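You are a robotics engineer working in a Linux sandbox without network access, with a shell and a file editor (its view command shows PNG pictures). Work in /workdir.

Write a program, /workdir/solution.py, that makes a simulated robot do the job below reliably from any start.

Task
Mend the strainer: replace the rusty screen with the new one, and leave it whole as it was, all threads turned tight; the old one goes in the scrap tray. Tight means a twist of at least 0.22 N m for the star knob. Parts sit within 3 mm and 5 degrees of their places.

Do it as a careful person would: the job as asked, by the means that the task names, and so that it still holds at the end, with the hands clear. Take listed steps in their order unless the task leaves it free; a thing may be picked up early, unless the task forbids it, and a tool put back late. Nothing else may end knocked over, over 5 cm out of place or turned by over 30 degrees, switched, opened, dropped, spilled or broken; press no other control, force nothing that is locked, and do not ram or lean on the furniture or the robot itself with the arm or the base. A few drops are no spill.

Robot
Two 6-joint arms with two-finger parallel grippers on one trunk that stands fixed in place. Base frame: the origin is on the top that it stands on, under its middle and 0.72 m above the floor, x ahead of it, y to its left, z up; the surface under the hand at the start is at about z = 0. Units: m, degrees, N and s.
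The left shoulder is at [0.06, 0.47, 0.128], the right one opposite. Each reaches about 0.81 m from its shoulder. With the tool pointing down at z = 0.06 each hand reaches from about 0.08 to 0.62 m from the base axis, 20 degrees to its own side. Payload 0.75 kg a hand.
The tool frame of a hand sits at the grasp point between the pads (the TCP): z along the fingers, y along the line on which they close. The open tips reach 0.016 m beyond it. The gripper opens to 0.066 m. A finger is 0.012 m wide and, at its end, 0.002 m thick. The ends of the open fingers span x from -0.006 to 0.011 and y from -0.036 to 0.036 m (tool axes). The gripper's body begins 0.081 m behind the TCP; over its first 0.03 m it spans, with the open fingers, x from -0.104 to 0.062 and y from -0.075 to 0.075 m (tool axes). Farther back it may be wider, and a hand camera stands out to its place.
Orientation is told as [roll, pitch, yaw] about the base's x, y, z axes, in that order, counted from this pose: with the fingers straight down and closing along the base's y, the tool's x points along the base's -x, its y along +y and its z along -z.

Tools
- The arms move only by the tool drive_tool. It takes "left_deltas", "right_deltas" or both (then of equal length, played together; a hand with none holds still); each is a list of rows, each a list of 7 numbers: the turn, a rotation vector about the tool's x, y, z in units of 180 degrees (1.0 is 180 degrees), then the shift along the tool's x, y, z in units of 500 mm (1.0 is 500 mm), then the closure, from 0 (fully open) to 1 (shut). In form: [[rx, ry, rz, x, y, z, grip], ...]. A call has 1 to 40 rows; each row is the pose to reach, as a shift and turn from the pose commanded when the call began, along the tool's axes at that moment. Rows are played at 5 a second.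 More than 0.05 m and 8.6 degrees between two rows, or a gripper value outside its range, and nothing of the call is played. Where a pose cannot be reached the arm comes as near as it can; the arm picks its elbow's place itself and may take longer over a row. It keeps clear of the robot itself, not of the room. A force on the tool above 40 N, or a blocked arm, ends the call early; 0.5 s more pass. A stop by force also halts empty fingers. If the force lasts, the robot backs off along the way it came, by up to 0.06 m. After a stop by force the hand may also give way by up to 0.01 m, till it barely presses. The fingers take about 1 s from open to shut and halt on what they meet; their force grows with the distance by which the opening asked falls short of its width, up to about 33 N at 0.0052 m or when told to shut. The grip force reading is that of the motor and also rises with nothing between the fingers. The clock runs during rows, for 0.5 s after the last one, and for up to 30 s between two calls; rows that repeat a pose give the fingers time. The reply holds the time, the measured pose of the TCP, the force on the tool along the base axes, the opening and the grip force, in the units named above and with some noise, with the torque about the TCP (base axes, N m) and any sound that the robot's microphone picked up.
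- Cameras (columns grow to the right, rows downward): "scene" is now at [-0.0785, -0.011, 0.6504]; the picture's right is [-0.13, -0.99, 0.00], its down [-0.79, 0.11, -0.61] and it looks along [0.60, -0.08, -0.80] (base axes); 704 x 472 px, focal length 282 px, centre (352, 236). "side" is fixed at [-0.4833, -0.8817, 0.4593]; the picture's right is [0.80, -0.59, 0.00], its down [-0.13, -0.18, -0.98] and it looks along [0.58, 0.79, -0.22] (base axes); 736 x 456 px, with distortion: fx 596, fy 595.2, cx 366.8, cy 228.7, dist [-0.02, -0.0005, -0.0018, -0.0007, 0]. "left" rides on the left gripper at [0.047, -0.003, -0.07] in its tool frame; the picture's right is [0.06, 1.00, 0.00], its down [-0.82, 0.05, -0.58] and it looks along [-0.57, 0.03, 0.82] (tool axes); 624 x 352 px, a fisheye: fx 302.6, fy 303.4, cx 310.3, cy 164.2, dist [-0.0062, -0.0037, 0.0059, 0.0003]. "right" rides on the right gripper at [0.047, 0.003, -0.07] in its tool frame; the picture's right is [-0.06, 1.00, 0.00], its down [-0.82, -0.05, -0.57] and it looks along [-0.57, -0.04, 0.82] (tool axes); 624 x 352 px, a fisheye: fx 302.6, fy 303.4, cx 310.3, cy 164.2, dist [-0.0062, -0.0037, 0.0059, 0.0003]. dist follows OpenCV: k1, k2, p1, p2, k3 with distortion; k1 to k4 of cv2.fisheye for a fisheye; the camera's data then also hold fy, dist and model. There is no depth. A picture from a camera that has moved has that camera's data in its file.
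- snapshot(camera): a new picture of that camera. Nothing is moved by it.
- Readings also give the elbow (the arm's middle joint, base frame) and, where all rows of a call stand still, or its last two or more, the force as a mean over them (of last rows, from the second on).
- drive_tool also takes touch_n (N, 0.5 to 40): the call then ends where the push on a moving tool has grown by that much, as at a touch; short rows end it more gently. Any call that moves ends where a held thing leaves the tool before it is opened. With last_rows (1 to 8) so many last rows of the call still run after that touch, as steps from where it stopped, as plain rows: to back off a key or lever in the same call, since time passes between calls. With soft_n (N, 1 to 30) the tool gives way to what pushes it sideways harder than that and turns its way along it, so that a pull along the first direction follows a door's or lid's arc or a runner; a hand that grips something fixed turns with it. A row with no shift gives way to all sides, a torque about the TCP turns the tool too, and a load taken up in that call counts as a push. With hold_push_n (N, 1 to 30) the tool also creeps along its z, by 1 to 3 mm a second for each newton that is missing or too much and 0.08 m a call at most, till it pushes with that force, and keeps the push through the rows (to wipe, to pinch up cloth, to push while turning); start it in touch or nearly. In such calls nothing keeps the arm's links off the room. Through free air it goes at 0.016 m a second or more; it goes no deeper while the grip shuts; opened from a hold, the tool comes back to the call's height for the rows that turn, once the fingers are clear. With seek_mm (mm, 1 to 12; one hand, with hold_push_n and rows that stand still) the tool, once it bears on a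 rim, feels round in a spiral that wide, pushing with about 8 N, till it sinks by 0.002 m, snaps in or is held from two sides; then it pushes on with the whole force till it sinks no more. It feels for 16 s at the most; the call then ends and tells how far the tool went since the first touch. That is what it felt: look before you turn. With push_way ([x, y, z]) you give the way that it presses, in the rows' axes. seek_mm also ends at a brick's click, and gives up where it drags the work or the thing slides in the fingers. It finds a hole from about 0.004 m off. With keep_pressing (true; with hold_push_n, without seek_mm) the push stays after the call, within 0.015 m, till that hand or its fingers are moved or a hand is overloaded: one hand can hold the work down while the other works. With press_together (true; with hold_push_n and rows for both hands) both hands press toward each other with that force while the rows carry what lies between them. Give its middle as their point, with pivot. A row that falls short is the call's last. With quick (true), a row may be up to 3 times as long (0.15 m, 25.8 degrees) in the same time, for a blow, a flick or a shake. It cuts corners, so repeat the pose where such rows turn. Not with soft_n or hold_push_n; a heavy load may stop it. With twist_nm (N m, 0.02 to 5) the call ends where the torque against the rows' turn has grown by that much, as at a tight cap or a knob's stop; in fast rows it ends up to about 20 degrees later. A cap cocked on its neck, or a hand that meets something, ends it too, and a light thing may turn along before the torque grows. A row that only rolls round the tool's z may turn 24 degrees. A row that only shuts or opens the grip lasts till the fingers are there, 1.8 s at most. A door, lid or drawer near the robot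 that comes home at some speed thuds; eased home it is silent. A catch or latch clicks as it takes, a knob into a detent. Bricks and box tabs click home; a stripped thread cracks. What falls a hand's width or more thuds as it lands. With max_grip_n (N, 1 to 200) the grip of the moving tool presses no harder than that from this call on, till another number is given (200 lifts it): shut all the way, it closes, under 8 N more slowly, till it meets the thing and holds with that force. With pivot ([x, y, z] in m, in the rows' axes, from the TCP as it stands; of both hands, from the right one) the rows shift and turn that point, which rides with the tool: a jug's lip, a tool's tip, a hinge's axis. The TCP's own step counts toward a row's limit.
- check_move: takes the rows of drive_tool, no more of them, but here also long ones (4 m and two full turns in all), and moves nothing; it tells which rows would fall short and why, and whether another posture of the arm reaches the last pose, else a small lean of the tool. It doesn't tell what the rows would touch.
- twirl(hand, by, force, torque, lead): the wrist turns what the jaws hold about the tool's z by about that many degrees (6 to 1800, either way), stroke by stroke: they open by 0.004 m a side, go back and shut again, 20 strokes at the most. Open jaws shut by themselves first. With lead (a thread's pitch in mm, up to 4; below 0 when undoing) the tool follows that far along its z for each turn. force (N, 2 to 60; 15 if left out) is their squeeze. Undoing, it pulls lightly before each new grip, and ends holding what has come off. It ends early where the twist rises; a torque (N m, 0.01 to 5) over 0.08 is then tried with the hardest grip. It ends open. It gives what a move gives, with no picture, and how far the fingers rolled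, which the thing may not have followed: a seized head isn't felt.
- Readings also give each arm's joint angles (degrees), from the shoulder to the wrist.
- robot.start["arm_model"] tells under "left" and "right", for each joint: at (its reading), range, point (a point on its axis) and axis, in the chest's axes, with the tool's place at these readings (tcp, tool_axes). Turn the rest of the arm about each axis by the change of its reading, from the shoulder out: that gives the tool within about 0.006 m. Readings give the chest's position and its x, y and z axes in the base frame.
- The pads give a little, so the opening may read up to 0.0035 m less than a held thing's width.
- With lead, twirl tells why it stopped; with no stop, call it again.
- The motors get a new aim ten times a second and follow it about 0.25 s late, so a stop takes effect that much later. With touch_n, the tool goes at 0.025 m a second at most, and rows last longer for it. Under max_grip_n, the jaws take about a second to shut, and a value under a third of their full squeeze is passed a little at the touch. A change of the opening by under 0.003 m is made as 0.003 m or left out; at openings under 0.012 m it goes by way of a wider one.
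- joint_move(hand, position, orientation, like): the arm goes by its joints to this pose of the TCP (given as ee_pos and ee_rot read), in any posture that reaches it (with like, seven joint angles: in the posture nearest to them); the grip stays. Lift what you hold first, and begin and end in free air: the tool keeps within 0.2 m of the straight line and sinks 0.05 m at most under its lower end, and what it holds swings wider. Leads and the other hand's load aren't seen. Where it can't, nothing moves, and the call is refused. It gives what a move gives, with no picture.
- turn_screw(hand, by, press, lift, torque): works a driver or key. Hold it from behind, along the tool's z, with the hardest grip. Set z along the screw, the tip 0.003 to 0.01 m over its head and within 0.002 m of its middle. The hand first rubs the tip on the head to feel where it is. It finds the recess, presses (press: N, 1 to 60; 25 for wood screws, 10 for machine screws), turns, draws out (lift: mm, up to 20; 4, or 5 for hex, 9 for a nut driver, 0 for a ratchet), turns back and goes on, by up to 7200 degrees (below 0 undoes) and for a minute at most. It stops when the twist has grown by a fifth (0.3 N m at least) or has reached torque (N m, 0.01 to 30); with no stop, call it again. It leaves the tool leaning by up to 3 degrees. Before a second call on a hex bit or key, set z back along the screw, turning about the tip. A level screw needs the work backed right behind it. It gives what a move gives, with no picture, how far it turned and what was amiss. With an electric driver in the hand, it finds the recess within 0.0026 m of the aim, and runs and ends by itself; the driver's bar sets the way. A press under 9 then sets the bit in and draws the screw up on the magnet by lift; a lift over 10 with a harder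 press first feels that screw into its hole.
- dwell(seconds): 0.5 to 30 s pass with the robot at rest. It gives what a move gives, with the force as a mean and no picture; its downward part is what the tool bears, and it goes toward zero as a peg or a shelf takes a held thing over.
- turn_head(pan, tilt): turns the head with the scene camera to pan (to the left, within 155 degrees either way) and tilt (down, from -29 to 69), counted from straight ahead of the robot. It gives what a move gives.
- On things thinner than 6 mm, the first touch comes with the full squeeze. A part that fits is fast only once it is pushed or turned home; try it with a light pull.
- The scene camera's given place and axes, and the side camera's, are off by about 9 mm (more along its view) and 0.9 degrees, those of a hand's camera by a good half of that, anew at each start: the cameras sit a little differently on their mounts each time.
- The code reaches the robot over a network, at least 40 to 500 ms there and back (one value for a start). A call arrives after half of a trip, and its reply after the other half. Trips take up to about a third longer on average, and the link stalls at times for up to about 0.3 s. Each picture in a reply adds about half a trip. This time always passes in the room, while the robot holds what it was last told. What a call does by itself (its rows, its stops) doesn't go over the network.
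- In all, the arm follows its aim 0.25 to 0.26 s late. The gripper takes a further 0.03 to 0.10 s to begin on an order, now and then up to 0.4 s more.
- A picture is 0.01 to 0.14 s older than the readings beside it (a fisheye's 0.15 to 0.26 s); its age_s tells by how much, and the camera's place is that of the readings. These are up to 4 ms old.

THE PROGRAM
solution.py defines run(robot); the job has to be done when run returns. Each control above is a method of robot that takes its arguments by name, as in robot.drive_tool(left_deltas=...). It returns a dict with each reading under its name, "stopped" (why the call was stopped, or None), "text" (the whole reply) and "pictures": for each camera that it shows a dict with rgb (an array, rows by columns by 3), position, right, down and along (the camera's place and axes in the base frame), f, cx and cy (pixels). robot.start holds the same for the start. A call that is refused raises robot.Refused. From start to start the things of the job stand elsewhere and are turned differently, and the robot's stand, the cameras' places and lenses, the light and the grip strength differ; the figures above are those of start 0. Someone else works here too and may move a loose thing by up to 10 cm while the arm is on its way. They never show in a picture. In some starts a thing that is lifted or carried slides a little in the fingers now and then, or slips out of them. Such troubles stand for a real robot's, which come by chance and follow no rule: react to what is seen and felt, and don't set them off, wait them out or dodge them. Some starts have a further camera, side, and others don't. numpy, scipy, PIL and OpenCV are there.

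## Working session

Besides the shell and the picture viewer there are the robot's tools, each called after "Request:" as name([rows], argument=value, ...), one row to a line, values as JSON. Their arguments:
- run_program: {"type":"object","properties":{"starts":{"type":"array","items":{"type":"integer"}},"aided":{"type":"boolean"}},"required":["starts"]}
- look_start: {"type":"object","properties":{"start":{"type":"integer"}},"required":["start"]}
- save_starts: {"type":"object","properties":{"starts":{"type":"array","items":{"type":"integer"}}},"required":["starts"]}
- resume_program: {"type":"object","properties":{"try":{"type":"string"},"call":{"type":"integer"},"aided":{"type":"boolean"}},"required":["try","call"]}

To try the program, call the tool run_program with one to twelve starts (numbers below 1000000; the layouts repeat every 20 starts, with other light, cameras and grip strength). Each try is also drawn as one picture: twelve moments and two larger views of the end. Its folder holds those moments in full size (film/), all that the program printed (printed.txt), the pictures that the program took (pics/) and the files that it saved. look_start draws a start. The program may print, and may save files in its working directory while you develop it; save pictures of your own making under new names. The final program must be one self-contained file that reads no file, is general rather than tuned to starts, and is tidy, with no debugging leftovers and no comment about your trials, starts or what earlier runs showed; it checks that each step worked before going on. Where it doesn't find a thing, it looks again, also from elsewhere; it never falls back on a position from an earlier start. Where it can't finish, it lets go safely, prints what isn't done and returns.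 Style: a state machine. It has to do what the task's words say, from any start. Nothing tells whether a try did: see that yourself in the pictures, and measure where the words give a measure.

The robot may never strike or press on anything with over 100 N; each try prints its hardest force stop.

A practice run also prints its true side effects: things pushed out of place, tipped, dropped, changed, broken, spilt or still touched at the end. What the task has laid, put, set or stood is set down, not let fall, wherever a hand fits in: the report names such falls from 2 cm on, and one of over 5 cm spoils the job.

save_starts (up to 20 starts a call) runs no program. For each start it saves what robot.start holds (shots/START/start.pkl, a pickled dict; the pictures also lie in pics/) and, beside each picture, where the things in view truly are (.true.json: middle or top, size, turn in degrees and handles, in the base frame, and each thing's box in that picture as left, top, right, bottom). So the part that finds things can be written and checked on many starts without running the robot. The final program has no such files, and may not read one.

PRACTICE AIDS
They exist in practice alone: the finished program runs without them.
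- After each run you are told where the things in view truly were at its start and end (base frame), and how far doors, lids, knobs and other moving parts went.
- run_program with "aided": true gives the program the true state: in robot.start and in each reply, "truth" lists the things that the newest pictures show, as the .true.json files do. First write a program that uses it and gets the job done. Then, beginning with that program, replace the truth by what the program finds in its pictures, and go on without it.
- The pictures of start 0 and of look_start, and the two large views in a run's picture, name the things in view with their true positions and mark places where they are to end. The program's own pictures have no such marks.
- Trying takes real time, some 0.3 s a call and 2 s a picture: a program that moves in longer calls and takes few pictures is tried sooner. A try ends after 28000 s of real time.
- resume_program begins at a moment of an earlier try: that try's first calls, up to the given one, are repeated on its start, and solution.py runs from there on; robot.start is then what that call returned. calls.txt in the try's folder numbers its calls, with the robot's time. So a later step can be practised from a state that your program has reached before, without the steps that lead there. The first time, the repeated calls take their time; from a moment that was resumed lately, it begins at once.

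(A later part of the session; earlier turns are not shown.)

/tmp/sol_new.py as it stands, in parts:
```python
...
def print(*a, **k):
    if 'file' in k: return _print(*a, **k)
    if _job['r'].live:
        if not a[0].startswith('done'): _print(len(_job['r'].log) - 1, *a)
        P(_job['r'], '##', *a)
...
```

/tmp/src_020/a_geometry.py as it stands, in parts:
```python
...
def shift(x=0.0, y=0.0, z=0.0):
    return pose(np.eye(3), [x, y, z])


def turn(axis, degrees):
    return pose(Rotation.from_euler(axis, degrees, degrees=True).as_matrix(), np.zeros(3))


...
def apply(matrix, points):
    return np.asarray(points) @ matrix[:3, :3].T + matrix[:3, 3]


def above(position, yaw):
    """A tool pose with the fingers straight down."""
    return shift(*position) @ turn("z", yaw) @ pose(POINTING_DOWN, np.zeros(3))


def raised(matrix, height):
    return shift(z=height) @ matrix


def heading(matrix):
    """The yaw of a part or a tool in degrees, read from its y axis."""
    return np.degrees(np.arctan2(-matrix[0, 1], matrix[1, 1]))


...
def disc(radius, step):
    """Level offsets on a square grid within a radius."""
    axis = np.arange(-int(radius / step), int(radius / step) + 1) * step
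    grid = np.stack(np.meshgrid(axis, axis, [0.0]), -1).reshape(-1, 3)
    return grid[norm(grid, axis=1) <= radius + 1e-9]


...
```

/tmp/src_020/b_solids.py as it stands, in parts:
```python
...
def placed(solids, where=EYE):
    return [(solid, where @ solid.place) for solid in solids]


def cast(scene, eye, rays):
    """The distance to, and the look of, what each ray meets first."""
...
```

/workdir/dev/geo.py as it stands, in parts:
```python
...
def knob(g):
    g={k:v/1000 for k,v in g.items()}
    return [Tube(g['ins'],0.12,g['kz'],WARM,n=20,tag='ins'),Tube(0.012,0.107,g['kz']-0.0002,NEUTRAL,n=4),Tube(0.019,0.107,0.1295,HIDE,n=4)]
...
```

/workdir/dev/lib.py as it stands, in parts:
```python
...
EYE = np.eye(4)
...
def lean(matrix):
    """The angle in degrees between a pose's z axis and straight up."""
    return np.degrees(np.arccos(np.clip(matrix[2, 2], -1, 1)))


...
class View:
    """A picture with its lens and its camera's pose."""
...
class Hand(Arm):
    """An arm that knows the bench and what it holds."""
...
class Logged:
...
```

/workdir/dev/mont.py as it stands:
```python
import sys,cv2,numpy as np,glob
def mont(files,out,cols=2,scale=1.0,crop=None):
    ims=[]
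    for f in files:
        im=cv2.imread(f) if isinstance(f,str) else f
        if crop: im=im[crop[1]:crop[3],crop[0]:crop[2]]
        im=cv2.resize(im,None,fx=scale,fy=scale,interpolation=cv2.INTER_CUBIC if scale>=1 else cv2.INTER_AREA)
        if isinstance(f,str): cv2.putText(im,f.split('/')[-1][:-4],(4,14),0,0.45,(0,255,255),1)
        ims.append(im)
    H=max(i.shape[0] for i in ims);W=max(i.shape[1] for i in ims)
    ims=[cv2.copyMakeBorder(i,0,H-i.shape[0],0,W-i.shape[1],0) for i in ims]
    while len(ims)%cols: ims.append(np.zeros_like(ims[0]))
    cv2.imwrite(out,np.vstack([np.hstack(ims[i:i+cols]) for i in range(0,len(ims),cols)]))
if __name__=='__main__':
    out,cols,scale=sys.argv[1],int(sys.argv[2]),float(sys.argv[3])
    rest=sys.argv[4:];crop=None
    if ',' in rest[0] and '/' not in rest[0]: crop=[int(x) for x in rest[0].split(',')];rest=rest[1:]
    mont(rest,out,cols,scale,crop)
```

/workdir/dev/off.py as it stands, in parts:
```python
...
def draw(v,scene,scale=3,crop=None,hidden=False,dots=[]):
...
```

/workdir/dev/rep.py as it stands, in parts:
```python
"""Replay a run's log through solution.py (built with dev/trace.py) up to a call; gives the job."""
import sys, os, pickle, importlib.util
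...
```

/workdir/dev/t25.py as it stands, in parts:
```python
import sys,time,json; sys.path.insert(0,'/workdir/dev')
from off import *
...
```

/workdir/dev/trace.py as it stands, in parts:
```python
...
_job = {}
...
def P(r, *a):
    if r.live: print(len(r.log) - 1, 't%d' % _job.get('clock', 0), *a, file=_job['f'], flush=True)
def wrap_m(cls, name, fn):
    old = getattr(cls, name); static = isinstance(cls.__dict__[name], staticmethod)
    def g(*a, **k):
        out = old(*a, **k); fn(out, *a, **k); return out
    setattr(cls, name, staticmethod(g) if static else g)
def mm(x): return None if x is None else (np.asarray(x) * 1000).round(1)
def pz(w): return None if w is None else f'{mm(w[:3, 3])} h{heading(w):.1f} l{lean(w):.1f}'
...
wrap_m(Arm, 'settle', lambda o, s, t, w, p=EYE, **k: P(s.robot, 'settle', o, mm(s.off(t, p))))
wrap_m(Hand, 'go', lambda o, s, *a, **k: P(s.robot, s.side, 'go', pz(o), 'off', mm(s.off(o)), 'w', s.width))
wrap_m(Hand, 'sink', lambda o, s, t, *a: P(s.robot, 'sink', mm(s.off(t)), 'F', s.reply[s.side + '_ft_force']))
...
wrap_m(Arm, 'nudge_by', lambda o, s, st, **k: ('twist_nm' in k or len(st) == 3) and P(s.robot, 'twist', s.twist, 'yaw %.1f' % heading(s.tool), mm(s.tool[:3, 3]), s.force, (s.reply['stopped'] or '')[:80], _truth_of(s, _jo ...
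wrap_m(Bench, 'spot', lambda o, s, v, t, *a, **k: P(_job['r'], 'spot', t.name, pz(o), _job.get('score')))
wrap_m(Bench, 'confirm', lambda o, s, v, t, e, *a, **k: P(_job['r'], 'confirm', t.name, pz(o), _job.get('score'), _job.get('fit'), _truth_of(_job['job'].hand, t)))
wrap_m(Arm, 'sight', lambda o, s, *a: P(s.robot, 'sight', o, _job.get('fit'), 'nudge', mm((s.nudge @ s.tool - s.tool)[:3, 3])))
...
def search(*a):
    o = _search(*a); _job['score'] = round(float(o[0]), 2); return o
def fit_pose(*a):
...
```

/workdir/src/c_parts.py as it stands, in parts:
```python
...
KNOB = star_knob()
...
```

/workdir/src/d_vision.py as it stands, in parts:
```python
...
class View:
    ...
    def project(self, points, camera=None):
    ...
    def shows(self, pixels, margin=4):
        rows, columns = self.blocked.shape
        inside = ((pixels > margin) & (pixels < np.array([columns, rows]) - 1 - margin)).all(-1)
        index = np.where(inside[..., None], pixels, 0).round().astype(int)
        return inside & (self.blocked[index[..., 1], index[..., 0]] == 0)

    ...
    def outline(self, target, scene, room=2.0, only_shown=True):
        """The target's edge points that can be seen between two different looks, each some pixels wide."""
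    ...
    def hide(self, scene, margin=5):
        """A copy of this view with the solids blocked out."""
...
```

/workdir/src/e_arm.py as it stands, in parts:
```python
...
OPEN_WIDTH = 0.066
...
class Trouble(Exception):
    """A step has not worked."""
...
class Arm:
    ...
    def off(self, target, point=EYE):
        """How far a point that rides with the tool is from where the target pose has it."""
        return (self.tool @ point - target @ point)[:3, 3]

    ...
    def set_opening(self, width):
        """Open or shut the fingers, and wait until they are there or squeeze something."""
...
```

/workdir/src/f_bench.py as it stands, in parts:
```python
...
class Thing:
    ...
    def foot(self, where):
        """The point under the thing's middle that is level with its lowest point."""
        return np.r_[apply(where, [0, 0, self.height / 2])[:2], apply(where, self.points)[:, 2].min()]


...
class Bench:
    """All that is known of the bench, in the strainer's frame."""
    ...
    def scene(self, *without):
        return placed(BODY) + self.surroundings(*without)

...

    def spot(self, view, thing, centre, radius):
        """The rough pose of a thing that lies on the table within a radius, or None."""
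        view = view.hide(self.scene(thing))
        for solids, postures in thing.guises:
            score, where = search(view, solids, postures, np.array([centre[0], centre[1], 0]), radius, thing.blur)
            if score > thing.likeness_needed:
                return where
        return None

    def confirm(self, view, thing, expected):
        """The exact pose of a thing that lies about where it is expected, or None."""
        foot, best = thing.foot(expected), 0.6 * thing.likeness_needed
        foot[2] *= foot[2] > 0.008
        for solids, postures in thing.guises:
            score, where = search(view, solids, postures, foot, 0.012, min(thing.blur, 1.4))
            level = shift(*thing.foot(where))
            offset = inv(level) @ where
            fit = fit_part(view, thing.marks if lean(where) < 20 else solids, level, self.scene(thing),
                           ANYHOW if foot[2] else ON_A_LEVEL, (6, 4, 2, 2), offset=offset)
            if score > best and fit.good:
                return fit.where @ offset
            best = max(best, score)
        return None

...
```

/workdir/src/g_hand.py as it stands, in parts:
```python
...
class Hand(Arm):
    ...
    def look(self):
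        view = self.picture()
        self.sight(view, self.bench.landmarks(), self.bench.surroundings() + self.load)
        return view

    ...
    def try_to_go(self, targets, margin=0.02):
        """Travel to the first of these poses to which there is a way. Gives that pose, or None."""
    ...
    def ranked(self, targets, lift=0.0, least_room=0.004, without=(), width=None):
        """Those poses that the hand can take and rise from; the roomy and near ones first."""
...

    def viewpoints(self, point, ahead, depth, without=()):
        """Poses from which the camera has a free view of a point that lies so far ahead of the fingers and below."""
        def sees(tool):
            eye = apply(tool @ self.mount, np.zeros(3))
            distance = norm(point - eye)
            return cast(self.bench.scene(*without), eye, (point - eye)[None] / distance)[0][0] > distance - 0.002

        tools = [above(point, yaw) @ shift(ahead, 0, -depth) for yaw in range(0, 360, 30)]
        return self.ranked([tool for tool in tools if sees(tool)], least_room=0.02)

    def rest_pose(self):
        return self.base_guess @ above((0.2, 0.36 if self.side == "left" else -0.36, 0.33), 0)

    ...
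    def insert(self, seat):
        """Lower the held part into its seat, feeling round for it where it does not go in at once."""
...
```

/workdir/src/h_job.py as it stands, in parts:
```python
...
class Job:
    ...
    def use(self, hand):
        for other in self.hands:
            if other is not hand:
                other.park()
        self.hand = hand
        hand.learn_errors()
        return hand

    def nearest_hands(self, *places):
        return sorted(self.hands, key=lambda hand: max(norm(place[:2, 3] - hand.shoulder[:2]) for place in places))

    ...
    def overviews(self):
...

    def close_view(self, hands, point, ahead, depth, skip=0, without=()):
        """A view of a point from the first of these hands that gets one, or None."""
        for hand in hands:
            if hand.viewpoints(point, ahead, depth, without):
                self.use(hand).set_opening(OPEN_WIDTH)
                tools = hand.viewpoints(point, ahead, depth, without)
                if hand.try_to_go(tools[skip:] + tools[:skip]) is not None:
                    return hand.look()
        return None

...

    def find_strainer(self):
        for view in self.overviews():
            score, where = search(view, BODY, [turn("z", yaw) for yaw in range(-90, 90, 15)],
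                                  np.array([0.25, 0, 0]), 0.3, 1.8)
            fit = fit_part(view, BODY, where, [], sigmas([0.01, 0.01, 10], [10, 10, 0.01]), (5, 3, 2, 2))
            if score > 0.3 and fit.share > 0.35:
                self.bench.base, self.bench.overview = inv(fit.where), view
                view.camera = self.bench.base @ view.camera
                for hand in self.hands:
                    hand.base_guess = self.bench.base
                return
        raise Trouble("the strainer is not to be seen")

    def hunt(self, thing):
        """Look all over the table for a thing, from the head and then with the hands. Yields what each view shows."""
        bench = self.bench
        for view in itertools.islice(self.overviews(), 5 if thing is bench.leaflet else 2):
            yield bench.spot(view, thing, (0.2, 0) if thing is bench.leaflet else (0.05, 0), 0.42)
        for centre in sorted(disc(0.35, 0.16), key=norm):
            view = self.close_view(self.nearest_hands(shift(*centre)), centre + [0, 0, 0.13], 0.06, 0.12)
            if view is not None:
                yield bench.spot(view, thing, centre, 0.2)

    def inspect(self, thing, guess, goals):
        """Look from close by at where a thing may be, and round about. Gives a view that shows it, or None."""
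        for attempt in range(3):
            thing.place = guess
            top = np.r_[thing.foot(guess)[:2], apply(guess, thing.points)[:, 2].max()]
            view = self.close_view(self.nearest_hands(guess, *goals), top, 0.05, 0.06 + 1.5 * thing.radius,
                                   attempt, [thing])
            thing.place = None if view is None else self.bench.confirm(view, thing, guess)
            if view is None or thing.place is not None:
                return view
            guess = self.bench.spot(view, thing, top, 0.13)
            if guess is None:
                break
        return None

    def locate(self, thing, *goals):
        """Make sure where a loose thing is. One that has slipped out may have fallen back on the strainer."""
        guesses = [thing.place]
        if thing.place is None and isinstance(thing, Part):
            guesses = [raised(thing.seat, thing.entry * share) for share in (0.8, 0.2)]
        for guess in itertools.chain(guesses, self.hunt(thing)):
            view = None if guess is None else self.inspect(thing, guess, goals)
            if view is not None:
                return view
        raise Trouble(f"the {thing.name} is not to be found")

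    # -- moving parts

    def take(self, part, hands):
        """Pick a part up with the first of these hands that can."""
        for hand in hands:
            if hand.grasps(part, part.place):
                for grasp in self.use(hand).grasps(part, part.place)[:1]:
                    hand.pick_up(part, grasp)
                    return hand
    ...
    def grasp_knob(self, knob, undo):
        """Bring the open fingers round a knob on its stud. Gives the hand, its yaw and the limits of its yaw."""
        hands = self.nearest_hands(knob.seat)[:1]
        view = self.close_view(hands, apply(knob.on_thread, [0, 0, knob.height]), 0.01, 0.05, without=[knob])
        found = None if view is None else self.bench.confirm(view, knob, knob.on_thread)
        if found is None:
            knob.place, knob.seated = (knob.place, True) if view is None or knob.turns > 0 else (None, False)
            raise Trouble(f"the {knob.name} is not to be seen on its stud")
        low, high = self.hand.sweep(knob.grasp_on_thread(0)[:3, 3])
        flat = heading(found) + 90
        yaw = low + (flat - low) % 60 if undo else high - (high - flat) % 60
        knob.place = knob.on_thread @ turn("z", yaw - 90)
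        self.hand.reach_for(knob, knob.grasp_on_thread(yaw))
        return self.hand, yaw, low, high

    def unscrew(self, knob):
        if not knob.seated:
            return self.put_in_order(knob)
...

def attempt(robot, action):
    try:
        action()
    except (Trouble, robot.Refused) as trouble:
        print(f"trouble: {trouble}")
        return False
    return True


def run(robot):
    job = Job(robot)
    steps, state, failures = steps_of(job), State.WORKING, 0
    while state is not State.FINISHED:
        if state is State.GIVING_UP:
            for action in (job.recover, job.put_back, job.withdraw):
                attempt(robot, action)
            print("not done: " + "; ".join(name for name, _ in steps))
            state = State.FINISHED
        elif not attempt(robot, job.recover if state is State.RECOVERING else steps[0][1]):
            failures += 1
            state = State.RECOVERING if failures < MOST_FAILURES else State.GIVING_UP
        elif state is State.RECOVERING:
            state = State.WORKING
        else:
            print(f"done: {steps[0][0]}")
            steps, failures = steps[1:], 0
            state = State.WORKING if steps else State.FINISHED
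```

```bash
cd /workdir; python3 - <<'E'
import sys; sys.path.insert(0,'/workdir/dev'); from ed import *
f='src/g_hand.py'
cut(f,'    def viewpoints(self','    def rest_pose','''    def viewpoints(self, point, radius):
        """Poses from which the camera has a free view of what lies within a radius of a point."""
        def sees(tool):
            eye = apply(tool @ self.mount, np.zeros(3))
            distance = norm(point - eye)
            return cast(self.bench.scene(), eye, (point - eye)[None] / distance)[0][0] > distance - radius

        tools = [above(point, yaw) @ shift(0.04, 0, -0.05 - 1.5 * radius) for yaw in range(0, 360, 30)]
        return self.ranked([tool for tool in tools if sees(tool)], least_room=0.02)

''')
f='src/f_bench.py'
cut(f,'    def spot(self','    def confirm','''    def spot(self, view, thing, centre, radius):
        """Yields the rough poses in which a thing seems to lie on the table within a radius."""
        view = view.hide(self.scene(thing))
        for solids, postures in thing.guises:
            score, where = search(view, solids, postures, np.array([centre[0], centre[1], 0]), radius, thing.blur)
            if score > thing.likeness_needed:
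                yield where

''')
f='src/h_job.py'
cut(f,'    def close_view','    def find_strainer','''    def close_view(self, hands, point, radius, skip=0):
        """A view of a point from the first of these hands that gets one, or None."""
        for hand in hands:
            if hand.viewpoints(point, radius):
                self.use(hand).set_opening(OPEN_WIDTH)
                tools = hand.viewpoints(point, radius)
                if hand.try_to_go(tools[skip:] + tools[:skip]) is not None:
                    return hand.look()
        return None

    def survey(self):
        bench = self.bench
        if bench.overview is None:
            self.find_strainer()
        for thing in (bench.leaflet, bench.tray, bench.new_screen):
            if thing.place is None:
                thing.place = next(self.hunt(thing), None)
            if thing.place is None:
                raise Trouble(f"the {thing.name} is not to be found")

''')
cut(f,'    def hunt(self','    # -- moving parts','''    def hunt(self, thing):
        """Look all over the table for a thing, from the head and then with the hands. Yields where it may be."""
        bench = self.bench
        if thing is bench.leaflet:
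            for view in self.overviews():
                yield from bench.spot(view, thing, (0.2, 0), 0.42)
            return
        for view in itertools.islice(self.overviews(), 2):
            yield from bench.spot(view, thing, (0.05, 0), 0.42)
        for centre in sorted(disc(0.35, 0.16), key=norm):
            view = self.close_view(self.nearest_hands(shift(*centre)), centre + [0, 0, 0.13], 0.05)
            if view is not None:
                yield from bench.spot(view, thing, centre, 0.2)

    def inspect(self, thing, guess, goals):
        """Look from close by at where a thing may be, and round about. Gives a view that shows it, or None."""
        guesses = [guess]
        for skip, guess in zip(range(3), guesses):
            top = np.r_[thing.foot(guess)[:2], apply(guess, thing.points)[:, 2].max()]
            thing.place = guess
            view = self.close_view(self.nearest_hands(guess, *goals), top, thing.radius, skip)
            thing.place = None if view is None else self.bench.confirm(view, thing, guess)
            if thing.place is not None:
                return view
            if view is not None:
                guesses += [*self.bench.spot(view, thing, top, 0.14), guess]
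        return None

    def locate(self, thing, *goals):
        """Make sure where a thing is. A part that has slipped out may have fallen back on the strainer."""
        guesses = [] if thing.place is None else [thing.place]
        if thing.place is None and isinstance(thing, Part):
            guesses = [raised(thing.seat, thing.entry * share) for share in (0.8, 0.2)]
        for guess in itertools.chain(guesses, self.hunt(thing)):
            view = self.inspect(thing, guess, goals)
            if view is not None:
                return view
        raise Trouble(f"the {thing.name} is not to be found")

''')
cut(f,'        hands = self.nearest_hands(knob.seat)[:1]','        low, high = self.hand.sweep','''        knob.place = knob.on_thread
        self.locate(knob)
        if not knob.over_seat:
            knob.seated = False
            raise Trouble(f"the {knob.name} has fallen off its stud")
''')
sub(f,'flat = heading(found) + 90','flat = heading(knob.place) + 90')
sub(f,'def attempt(robot, action):','def succeeds(robot, action):')
sub(f,'                attempt(robot, action)','                succeeds(robot, action)')
sub(f,'elif not attempt(robot,','elif not succeeds(robot,')
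E
cat > /tmp/trace_edit.py <<'E'
import sys; sys.path.insert(0,'/workdir/dev'); from ed import *
f='dev/trace.py'
sub(f,'''wrap_m(Hand, 'go', lambda o, s, *a, **k: P(s.robot, s.side, 'go', pz(o), 'off', mm(s.off(o)), 'w', s.width))''','''wrap_m(Hand, 'try_to_go', lambda o, s, *a, **k: P(s.robot, s.side, 'go', pz(o), 'off', o is not None and mm(s.off(o)), 'w', s.width, np.degrees(s.joints).round()))
wrap_m(Bench, 'tray_floor', lambda o, s, *a: P(_job['r'], 'tray_floor', np.round(o, 3)))
wrap_m(Job, 'screw_on', lambda o, s, k: P(_job['r'], 'screwed', k.name))
wrap_m(Hand, 'tighten', lambda o, s, t: P(s.robot, 'tighten', o, t, [k.turns for k in s.bench.knobs]))
wrap_m(Hand, 'let_go', lambda o, s: P(s.robot, 'let go', pz(s.tool)))''')
cut(f,"wrap_m(Bench, 'spot'","wrap_m(Bench, 'confirm'",'''_spot = Bench.spot
def spot(s, v, t, *a):
    _job['scores'] = []
    for o in _spot(s, v, t, *a):
        P(_job['r'], 'spot', t.name, pz(o), _job.get('scores')); yield o
    P(_job['r'], 'spot end', t.name, _job.get('scores'))
Bench.spot = spot
_confirm = Bench.confirm
def confirm(*a):
    _job['scores'] = []; return _confirm(*a)
Bench.confirm = confirm
''')
sub(f,"'confirm', t.name, pz(o), _job.get('score'),","'confirm', t.name, pz(o), _job.get('scores'),")
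sub(f,"_job['score'] = round(float(o[0]), 2); return o","_job.setdefault('scores', []).append(round(float(o[0]), 2)); return o")
E
python3 /tmp/trace_edit.py; ./mk.sh dev/trace.py; awk 'length>120{print FILENAME": "FNR}' src/*.py; cat dev/t25.py | head -40
```

```text
import sys,time,json; sys.path.insert(0,'/workdir/dev')
from off import *
ims=[]
for s in range(int(sys.argv[1]),int(sys.argv[2])):
    st=pickle.load(open(f'/workdir/shots/{s}/start.pkl','rb')); pic=st['pictures']['scene']
    t=json.load(open(f'/workdir/shots/{s}/pics/000_scene.true.json')); t=t if isinstance(t,list) else t['things']
    TT={x['name']:x for x in t if 'centre' in x}
    v=View(pic,camera_pose(pic)); t0=time.time()
    def far(m,d=.05): return ([x[0] for x in m if norm(x[1][:2,3]-m[0][1][:2,3])>d]+[0])[0]
    m=search(v,BODY,[turn('z',y) for y in range(-90,90,15)],np.array([.2,0,0]),.3,1.8)
    f=fit_part(v,BODY,m[0][1],[],sigmas([.01,.01,10],[10,10,.01]),(5,3,2,2)); S=f.where
    c=np.array(TT['strainer cover']['centre'])*[1,1,0]
    out='%d S %.2f/%.2f %s %.1f n%d %.2f %.0fs'%(s,m[0][0],far(m),((S[:2,3]-c[:2])*1e3).round(),heading(S),f.agreeing,f.share,time.time()-t0)
    known=placed(BODY,S)+placed(POLE)+placed([Prism(rectangle(20,76),56,130,VAGUE)],S); sc=placed(BODY,S)
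    for name,sol,yaws,cen,rad,blur,hull in (('scrap tray',TRAY,range(0,180,10),(.2,0),.4,1.8,TRAY),('leaflet',LEAFLET,range(-45,46,3),(.45,.1),.3,1.8,LEAFLET_HULL),('new screen',NEW_SCREEN,[0],(.2,.1),.3,.7,NEW_SCREEN)):
        t0=time.time(); h=v.hide(known)
        m=search(h,sol,[turn('z',y) for y in yaws],np.array([*cen,0]),rad,blur); w=m[0][1]
        if name!='new screen':
            f=fit_part(h,sol,w,[],sigmas([.01,.01,10],[10,10,.01]),(5,3,2,2)); w=f.where
        e=(inv(S)@w)[:2,3]-(np.array(TT[name]['centre'])-c)[:2] if name in TT else np.full(2,np.nan)
        out+=' | %s %.2f/%.2f %s %.1f %.2f %.0fs'%(name[:4],m[0][0],far(m),(e*1e3).round(),heading(inv(S)@w)-TT.get(name,{'yaw':0})['yaw']-90 if name!='new screen' else 0,f.share,time.time()-t0)
        known=known+placed(hull,w); sc+=placed(sol,w)
    print(out,flush=True); cv2.imwrite(f'view/s{s}.png',draw(v,sc+placed(POLE),1))
```

```bash
cd /workdir; cat > dev/grab.py <<'E'
"""Replay runs with their own solution.py and store every hand view with the state of the bench."""
import sys, os, pickle, importlib.util
class End(BaseException): pass
for run in sys.argv[1:]:
    spec = importlib.util.spec_from_file_location('sol', f'/workdir/runs/{run}/solution.py'); m = importlib.util.module_from_spec(spec); spec.loader.exec_module(m)
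    class R:
        Refused = ValueError
        def __getattr__(s, name):
            def f(**kw): raise End()
            return f
    m.REPLAY = (run, 10**6); m.Logged.save = lambda s: None; out = []
    old = m.Hand.look
    def look(s):
        v = old(s); d = dict(v.__dict__); d.pop('image')
        out.append(dict(call=len(s.robot.log) - 1, view=d, side=s.side, tool=s.tool, base=s.bench.base, held=s.held and s.held.name, grip=s.grip,
                        things={t.name: (t.place, getattr(t, 'seated', False)) for t in s.bench.things})); return v
    m.Hand.look = look
    os.chdir('/tmp')
    try: m.run(R())
    except End: pass
    pickle.dump(out, open(f'/workdir/dev/views_{run}.pkl', 'wb'))
E
cat > dev/vw.py <<'E'
import sys; sys.path.insert(0,'/workdir/dev')
from off import *
def load(run):
    for e in pickle.load(open(f'/workdir/dev/views_{run}.pkl','rb')):
        d=e['view']; v=View(dict(rgb=d['rgb'],f=1,cx=0,cy=0),EYE); v.__dict__.update(d)
        b=Bench(); b.base=e['base']
        for t in b.things: t.place,s=e['things'][t.name]; t.seated=s
        yield e,v,b
def pz(w): return None if w is None else f'{(w[:3, 3]*1e3).round(1)} h{heading(w):.1f} l{lean(w):.1f}'
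import lib
LAST={'s':[],'f':[]}
_s,_f=lib.search,lib.fit_pose
def s_(*a): o=_s(*a); LAST['s'].append(round(float(o[0]),2)); return o
def f_(*a): o=_f(*a); LAST['f'].append((o.agreeing,round(o.share,2))); return o
lib.search,lib.fit_pose=s_,f_
def last():
    o=f"{LAST['s']} {LAST['f']}"; LAST['s'].clear(); LAST['f'].clear(); return o
E
(python3 dev/grab.py 020_start0 020_start7 020_start16 & python3 dev/grab.py 020_start2 020_start9; wait) 2>&1 | tail; ls -la dev/views_*
```

```text
calls 433 clock 956.5 real 42 cpu 40
calls 403 clock 931.3 real 36 cpu 76
calls 477 clock 1045.4 real 38 cpu 36
calls 247 clock 638.0 real 130 cpu 167
calls 408 clock 944.2 real 33 cpu 201
-rw-r--r-- 1 agent agent 43094160 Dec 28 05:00 dev/views_020_start0.pkl
-rw-r--r-- 1 agent agent 30781959 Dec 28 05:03 dev/views_020_start16.pkl
-rw-r--r-- 1 agent agent 30781947 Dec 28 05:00 dev/views_020_start2.pkl
-rw-r--r-- 1 agent agent 39574823 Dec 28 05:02 dev/views_020_start7.pkl
-rw-r--r-- 1 agent agent 30781944 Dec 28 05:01 dev/views_020_start9.pkl
```

```bash
cd /workdir; cat > /tmp/t.py <<'E'
import sys; sys.path.insert(0,'/workdir/dev')
from vw import *
import time
for run in sys.argv[1:]:
  for e,v,b in load(run):
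    if e['held']:
        continue
    if norm(e['tool'][:2,3])>0.14: continue
    # parts that are on top of the stack (seated) or next to go in (absent)
    stack=[b.old_screen if b.old_screen.seated else b.new_screen,b.cover,b.bar]
    k=[t.seated for t in stack].count(True)
    tests=[]
    if k==3 and any(n.seated for n in b.knobs): tests=[(n,n.seated) for n in b.knobs if norm((e['tool']-n.seat)[:2,3])<.06]
    elif k==3: tests=[(b.bar,True)]+[(n,False) for n in b.knobs]
    else: tests=[(stack[k],False)]+([(stack[k-1],True)] if k else [])
    for t,there in tests:
        for g in ([t.seat] if there else [raised(t.seat,t.entry*s) for s in (.8,.2)]):
            if not v.shows(v.project(apply(g,[0,0,t.height])[None]))[0]: continue
            t0=time.time(); f=b.confirm(v,t,g)
            print(run,e['call'],t.name,'THERE' if there else 'absent',None if f is None else pz(inv(t.seat)@f),last(),'%.1fs'%(time.time()-t0), 'BAD' if there!=(f is not None) else '')
E
python3 /tmp/t.py 020_start0 020_start2 020_start9 020_start16
```

```text
020_start0 12 left star knob THERE [0.2 0.3 1.6] h0.0 l0.8 [0.61] [(34, 0.97)] 0.3s 
020_start0 16 right star knob THERE [0.4 0.2 0.5] h5.0 l1.8 [0.5] [(20, 1.0)] 0.4s 
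020_start0 19 right star knob THERE [ 0.8  0.8 -1.6] h0.0 l1.2 [0.68] [(34, 1.0)] 0.5s 
020_start0 22 right star knob THERE [-1.4  0.8 -2.7] h-0.0 l0.9 [0.79] [(34, 1.0)] 0.6s 
020_start0 77 left star knob THERE [ 0.5  0.9 -1.2] h0.0 l1.3 [0.77] [(34, 1.0)] 0.5s 
020_start0 81 left star knob THERE [-1.4  0.5 -1.9] h0.0 l1.4 [0.84] [(34, 1.0)] 0.6s 
020_start0 140 clamp bar THERE [0.4 0.7 0.2] h0.1 l1.7 [0.48] [(43, 0.91)] 2.6s 
020_start0 140 right star knob absent None [0.18, 0.22] [(5, 0.16), (0, 0.0)] 3.2s 
020_start0 140 right star knob absent None [0.16, 0.36] [(6, 0.19), (0, 0.0)] 3.0s 
020_start0 158 clamp bar absent None [0.3] [(54, 0.34)] 4.0s 
020_start0 158 clamp bar absent None [0.23] [(37, 0.3)] 3.2s 
020_start0 158 cover THERE [-0.3  0.7  0.7] h-0.0 l0.4 [0.96] [(70, 0.91)] 0.1s 
020_start0 170 cover absent None [0.25, 0.36] [(2, 0.05), (10, 0.18)] 0.5s 
020_start0 170 cover absent None [0.41, 0.3] [(0, 0.0), (3, 0.09)] 0.5s 
020_start0 170 rusty screen THERE [ 0.2 -0.5  0.4] h-0.0 l1.0 [0.48] [(10, 1.0)] 0.0s 
020_start0 172 cover absent None [0.24, 0.32] [(4, 0.08), (24, 0.36)] 0.5s 
020_start0 172 cover absent [ 2.5 -6.3 -6.6] h0.2 l4.4 [0.35] [(10, 0.48)] 0.1s BAD
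020_start0 172 rusty screen THERE [ 1.5 -2.2  1.2] h-0.0 l2.3 [0.46] [(13, 0.93)] 0.0s 
020_start0 174 cover absent None [0.22, 0.26] [(2, 0.04), (20, 0.31)] 0.6s 
020_start0 174 cover absent None [0.29, 0.31] [(3, 0.33), (18, 0.27)] 0.5s 
020_start0 174 rusty screen THERE [ 0.5 -1.5  1.1] h-0.0 l1.1 [0.39] [(13, 1.0)] 0.0s 
020_start0 176 cover absent None [0.25, 0.27] [(3, 0.06), (5, 0.12)] 0.6s 
020_start0 176 cover absent None [0.3, 0.31] [(0, 0.0), (17, 0.27)] 0.5s 
020_start0 176 rusty screen THERE [-0.7 -1.4  2.1] h0.0 l0.6 [0.47] [(14, 1.0)] 0.0s 
020_start0 182 cover absent None [0.21, 0.33] [(2, 0.05), (2, 0.08)] 1.7s 
020_start0 182 cover absent None [0.3, 0.31] [(8, 0.16), (2, 0.05)] 1.4s 
020_start0 182 rusty screen THERE [-1.  -1.2  2.5] h-0.0 l1.1 [0.46] [(15, 1.0)] 0.1s 
020_start0 195 new screen absent None [0.25, 0.43] [(22, 0.24), (6, 0.43)] 0.8s 
020_start0 195 new screen absent [ 0.8 14.  -2. ] h0.0 l1.8 [0.2] [(59, 0.72)] 0.1s BAD
020_start2 10 left star knob THERE [ 0.2 -0.3  1.5] h-0.0 l2.3 [0.75] [(34, 1.0)] 0.3s 
020_start2 12 left star knob THERE [-0.1 -0.2  1.4] h0.0 l2.0 [0.7] [(34, 1.0)] 0.4s 
020_start2 19 right star knob THERE [ 1.3  0.7 -1.6] h0.0 l1.8 [0.79] [(34, 1.0)] 0.5s 
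020_start2 22 right star knob THERE [-1.4  0.6 -1.6] h-0.0 l1.5 [0.77] [(34, 1.0)] 0.6s 
020_start2 91 left star knob THERE [ 0.7  0.5 -1. ] h0.0 l1.0 [0.86] [(34, 1.0)] 0.5s 
020_start2 94 left star knob THERE [-1.2  0.5 -1.5] h-0.0 l1.5 [0.83] [(34, 1.0)] 0.6s 
020_start2 165 clamp bar THERE [0.2 1.4 0.5] h0.1 l1.3 [0.5] [(56, 1.0)] 2.5s 
020_start2 165 right star knob absent None [0.18, 0.22] [(9, 0.28), (14, 0.28)] 3.1s 
020_start2 165 right star knob absent None [0.16, 0.18] [(13, 0.41), (13, 0.33)] 2.9s 
020_start2 178 clamp bar absent None [0.25] [(26, 0.34)] 3.5s 
020_start2 178 clamp bar absent None [0.3] [(33, 0.27)] 2.8s 
020_start2 178 cover THERE [0.3 0.7 0.9] h-0.0 l1.2 [0.95] [(65, 0.89)] 0.1s 
020_start2 192 cover absent None [0.22, 0.3] [(5, 0.21), (6, 0.11)] 0.5s 
020_start2 192 cover absent [-3.  -5.5 -7.9] h0.0 l0.9 [0.47] [(9, 0.75)] 0.1s BAD
020_start2 192 rusty screen THERE [ 0.6 -0.7  0.4] h-0.0 l0.7 [0.42] [(9, 1.0)] 0.0s 
020_start2 194 cover absent None [0.32, 0.32] [(4, 0.08), (3, 0.04)] 0.5s 
020_start2 194 cover absent None [0.39, 0.34] [(7, 0.78), (5, 0.1)] 0.4s 
020_start2 194 rusty screen THERE [ 1.3 -1.4  1.2] h-0.0 l1.9 [0.45] [(14, 1.0)] 0.0s 
020_start2 196 cover absent None [0.21, 0.33] [(2, 0.04), (3, 0.06)] 0.6s 
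020_start2 196 cover absent None [0.31, 0.32] [(0, 0.0), (22, 0.31)] 0.6s 
020_start2 196 rusty screen THERE [ 0.9 -2.2  2.5] h-0.0 l1.0 [0.47] [(13, 0.93)] 0.0s 
020_start2 198 cover absent None [0.21, 0.26] [(3, 0.06), (17, 0.35)] 0.6s 
020_start2 198 cover absent None [0.33, 0.32] [(2, 0.33), (20, 0.29)] 0.6s 
020_start2 198 rusty screen THERE [-0.8 -2.   2.5] h-0.0 l0.7 [0.49] [(14, 1.0)] 0.0s 
020_start2 204 cover absent None [0.23, 0.22] [(1, 0.04), (0, 0.0)] 2.0s 
020_start2 204 cover absent None [0.22, 0.32] [(2, 0.04), (8, 0.17)] 1.5s 
020_start2 204 rusty screen THERE [-1.3 -1.1  3.4] h-0.0 l1.8 [0.35] [(15, 1.0)] 0.1s 
020_start9 10 left star knob THERE [ 0.2 -0.   1. ] h-0.0 l1.5 [0.81] [(34, 1.0)] 0.4s 
020_start9 12 right star knob THERE [-0.  -0.   1.2] h-0.0 l1.6 [0.8] [(34, 1.0)] 0.3s 
020_start9 14 left star knob THERE [-0.9 -0.7 -0.7] h0.0 l1.8 [0.69] [(34, 1.0)] 0.5s 
020_start9 19 right star knob THERE [-1.2 -0.1 -1.5] h0.0 l1.1 [0.77] [(34, 1.0)] 0.5s 
020_start9 22 right star knob THERE [-1.4  0.8 -2.3] h-0.0 l0.9 [0.72] [(34, 1.0)] 0.7s 
020_start9 87 left star knob THERE [ 1.2  0.8 -1.6] h0.0 l1.6 [0.86] [(34, 1.0)] 0.5s 
020_start9 90 left star knob THERE [-1.3  0.6 -1.7] h-0.0 l1.3 [0.86] [(34, 1.0)] 0.6s 
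020_start9 143 clamp bar THERE [-0.   0.8  0.5] h-0.0 l0.4 [0.48] [(49, 1.0)] 2.7s 
020_start9 143 right star knob absent None [0.18, 0.24] [(15, 0.47), (13, 0.28)] 3.2s 
020_start9 143 right star knob absent None [0.16, 0.33] [(0, 0.0), (9, 0.3)] 3.0s 
020_start9 156 clamp bar absent None [0.32] [(44, 0.37)] 4.3s 
020_start9 156 clamp bar absent None [0.24] [(28, 0.23)] 3.4s 
020_start9 156 cover THERE [-0.4  0.7  0.7] h-0.0 l0.2 [0.95] [(68, 0.94)] 0.1s 
020_start9 170 cover absent None [0.22, 0.3] [(18, 0.27), (1, 0.02)] 0.5s 
020_start9 170 cover absent None [0.45, 0.29] [(0, 0.0), (18, 0.29)] 0.5s 
020_start9 170 rusty screen THERE [-1.3  0.1  0.4] h0.0 l0.8 [0.41] [(10, 1.0)] 0.0s 
020_start9 172 cover absent None [0.25, 0.39] [(4, 0.13), (4, 0.14)] 0.5s 
020_start9 172 cover absent None [0.42, 0.32] [(7, 0.39), (1, 0.02)] 0.4s 
020_start9 172 rusty screen THERE [ 1.1 -2.2  1. ] h-0.0 l2.5 [0.43] [(14, 1.0)] 0.0s 
020_start9 174 cover absent None [0.22, 0.32] [(3, 0.06), (5, 0.16)] 0.6s 
020_start9 174 cover absent None [0.31, 0.34] [(0, 0.0), (8, 0.14)] 0.6s 
020_start9 174 rusty screen THERE [ 0.8 -2.   2.3] h-0.0 l0.9 [0.48] [(12, 0.86)] 0.0s 
020_start9 176 cover absent None [0.32, 0.36] [(3, 0.06), (6, 0.09)] 0.6s 
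020_start9 176 cover absent [-3.7 -4.8  0.6] h0.0 l5.9 [0.43] [(21, 0.48)] 0.1s BAD
020_start9 176 rusty screen THERE [-4.6 -1.7  5.1] h0.0 l0.1 [0.4] [(11, 0.92)] 0.0s 
020_start9 182 cover absent None [0.25, 0.29] [(2, 0.08), (1, 0.02)] 1.9s 
020_start9 182 cover absent None [0.28, 0.35] [(1, 0.03), (0, 0.0)] 1.5s 
020_start9 182 rusty screen THERE [-1.1 -1.7  2.3] h-0.0 l0.8 [0.42] [(15, 1.0)] 0.1s 
020_start9 195 new screen absent None [0.11, 0.36] [(27, 0.17), (0, 0.0)] 0.6s 
020_start9 195 new screen absent None [0.1, 0.41] [(18, 0.12), (6, 0.4)] 0.5s 
020_start16 12 right star knob THERE [ 0.4 -0.4  3.1] h-0.0 l1.7 [0.68] [(34, 0.97)] 0.3s 
020_start16 16 left star knob THERE [ 1.7 -0.3 -0.7] h55.0 l3.0 [0.61] [(27, 1.0)] 0.5s 
020_start16 19 right star knob THERE [ 0.5 -0.2 -0.9] h-0.0 l0.5 [0.83] [(34, 1.0)] 0.5s 
020_start16 22 right star knob THERE [ 0.3 -1.3 -1.9] h-0.0 l1.5 [0.78] [(34, 1.0)] 0.7s 
020_start16 75 left star knob THERE [-0.4  0.1  3. ] h-0.0 l2.9 [0.79] [(34, 1.0)] 0.3s 
020_start16 77 right star knob absent None [0.08, 0.17] [(0, 0.0), (3, 0.15)] 1.9s 
020_start16 77 right star knob absent None [0.1, 0.16] [(0, 0.0), (3, 0.14)] 1.8s 
020_start16 79 left star knob THERE [-0.2 -0.3 -0.2] h0.0 l0.7 [0.65] [(34, 0.97)] 0.5s 
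020_start16 84 left star knob THERE [-0.6 -0.1 -0.5] h0.0 l0.9 [0.85] [(34, 1.0)] 0.5s 
020_start16 87 left star knob THERE [-0.8  0.2 -0.4] h-0.0 l1.4 [0.87] [(34, 1.0)] 0.7s 
020_start16 141 clamp bar THERE [0.2 0.2 1. ] h-0.0 l1.5 [0.48] [(48, 1.0)] 2.8s 
020_start16 141 right star knob absent None [0.21, 0.27] [(10, 0.31), (13, 0.28)] 3.1s 
020_start16 141 right star knob absent None [0.18, 0.29] [(0, 0.0), (8, 0.32)] 2.8s 
020_start16 158 clamp bar absent None [0.29] [(58, 0.46)] 3.8s 
020_start16 158 clamp bar absent None [0.23] [(33, 0.29)] 3.1s 
020_start16 158 cover THERE [-0.5  1.   1.2] h-0.0 l0.7 [0.95] [(68, 0.89)] 0.1s 
020_start16 175 cover absent None [0.37, 0.28] [(0, 0.0), (3, 0.11)] 2.1s 
020_start16 175 cover absent None [0.42, 0.33] [(3, 0.07), (3, 0.09)] 1.5s 
020_start16 175 rusty screen THERE None [0.39, 0.53] [(0, 0.0), (0, 0.0)] 0.4s BAD
```

```bash
cd /workdir; cat > /tmp/t2.py <<'E'
import sys; sys.path.insert(0,'/workdir/dev')
from vw import *
import time
ims=[]
for e,v,b in load('020_start7'):
    if e['call'] in (150,153,156,159):
        k=b.knobs[0]; t0=time.time(); g=k.place
        f=b.confirm(v,k,g); print(e['call'],pz(g),pz(f),last(),'%.1f'%(time.time()-t0))
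        ims.append(draw(v,placed(KNOB,f) if f is not None else [],4,(260,90,380,200)))
cv2.imwrite('/workdir/view/a.png',np.hstack(ims))
E
python3 /tmp/t2.py
```

```text
150 [-104.5   50.7    0. ] h10.0 l0.0 [-101.2   51.1   22.7] h-172.3 l179.9 [0.44, 0.49] [(6, 0.18), (37, 0.46)] 1.7
153 [-104.5   55.3    0. ] h10.0 l0.0 None [0.42, 0.49] [(7, 0.21), (31, 0.37)] 1.6
156 [-104.5   55.3    0. ] h10.0 l0.0 [-101.8   50.5   23. ] h-172.9 l179.9 [0.47, 0.48] [(7, 0.21), (34, 0.45)] 1.6
159 [-101.4   53.8    0. ] h10.0 l0.0 None [0.4, 0.5] [(7, 0.21), (8, 0.26)] 1.6
```

```bash
cd /workdir; cat > /tmp/t2.py <<'E'
import sys; sys.path.insert(0,'/workdir/dev')
from vw import *
ims=[];raw=[]
f=shift(-.1015,.0508,.023)@turn('z',-172.5)@turn('y',0)@turn('x',180)
for e,v,b in load('020_start7'):
    if e['call'] in (150,153,156,159):
        k=b.knobs[0]; g=b.confirm(v,k,k.place); f=f if g is None else g
        c=v.project(apply(f,[0,0,.012])).round().astype(int); crop=(c[0]-40,c[1]-40,c[0]+40,c[1]+40)
        v.rgb=np.clip(v.rgb.astype(float)*1.7,0,255).astype(np.uint8)
        pts=v.outline(placed(KNOB,f),[])[1]
        ims.append(draw(v,[],5,crop,dots=pts)); raw.append(draw(v,[],5,crop))
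cv2.imwrite('/workdir/view/a.png',np.vstack([np.hstack(raw),np.hstack(ims)]))
E
python3 /tmp/t2.py
```

```text
(no output)
```

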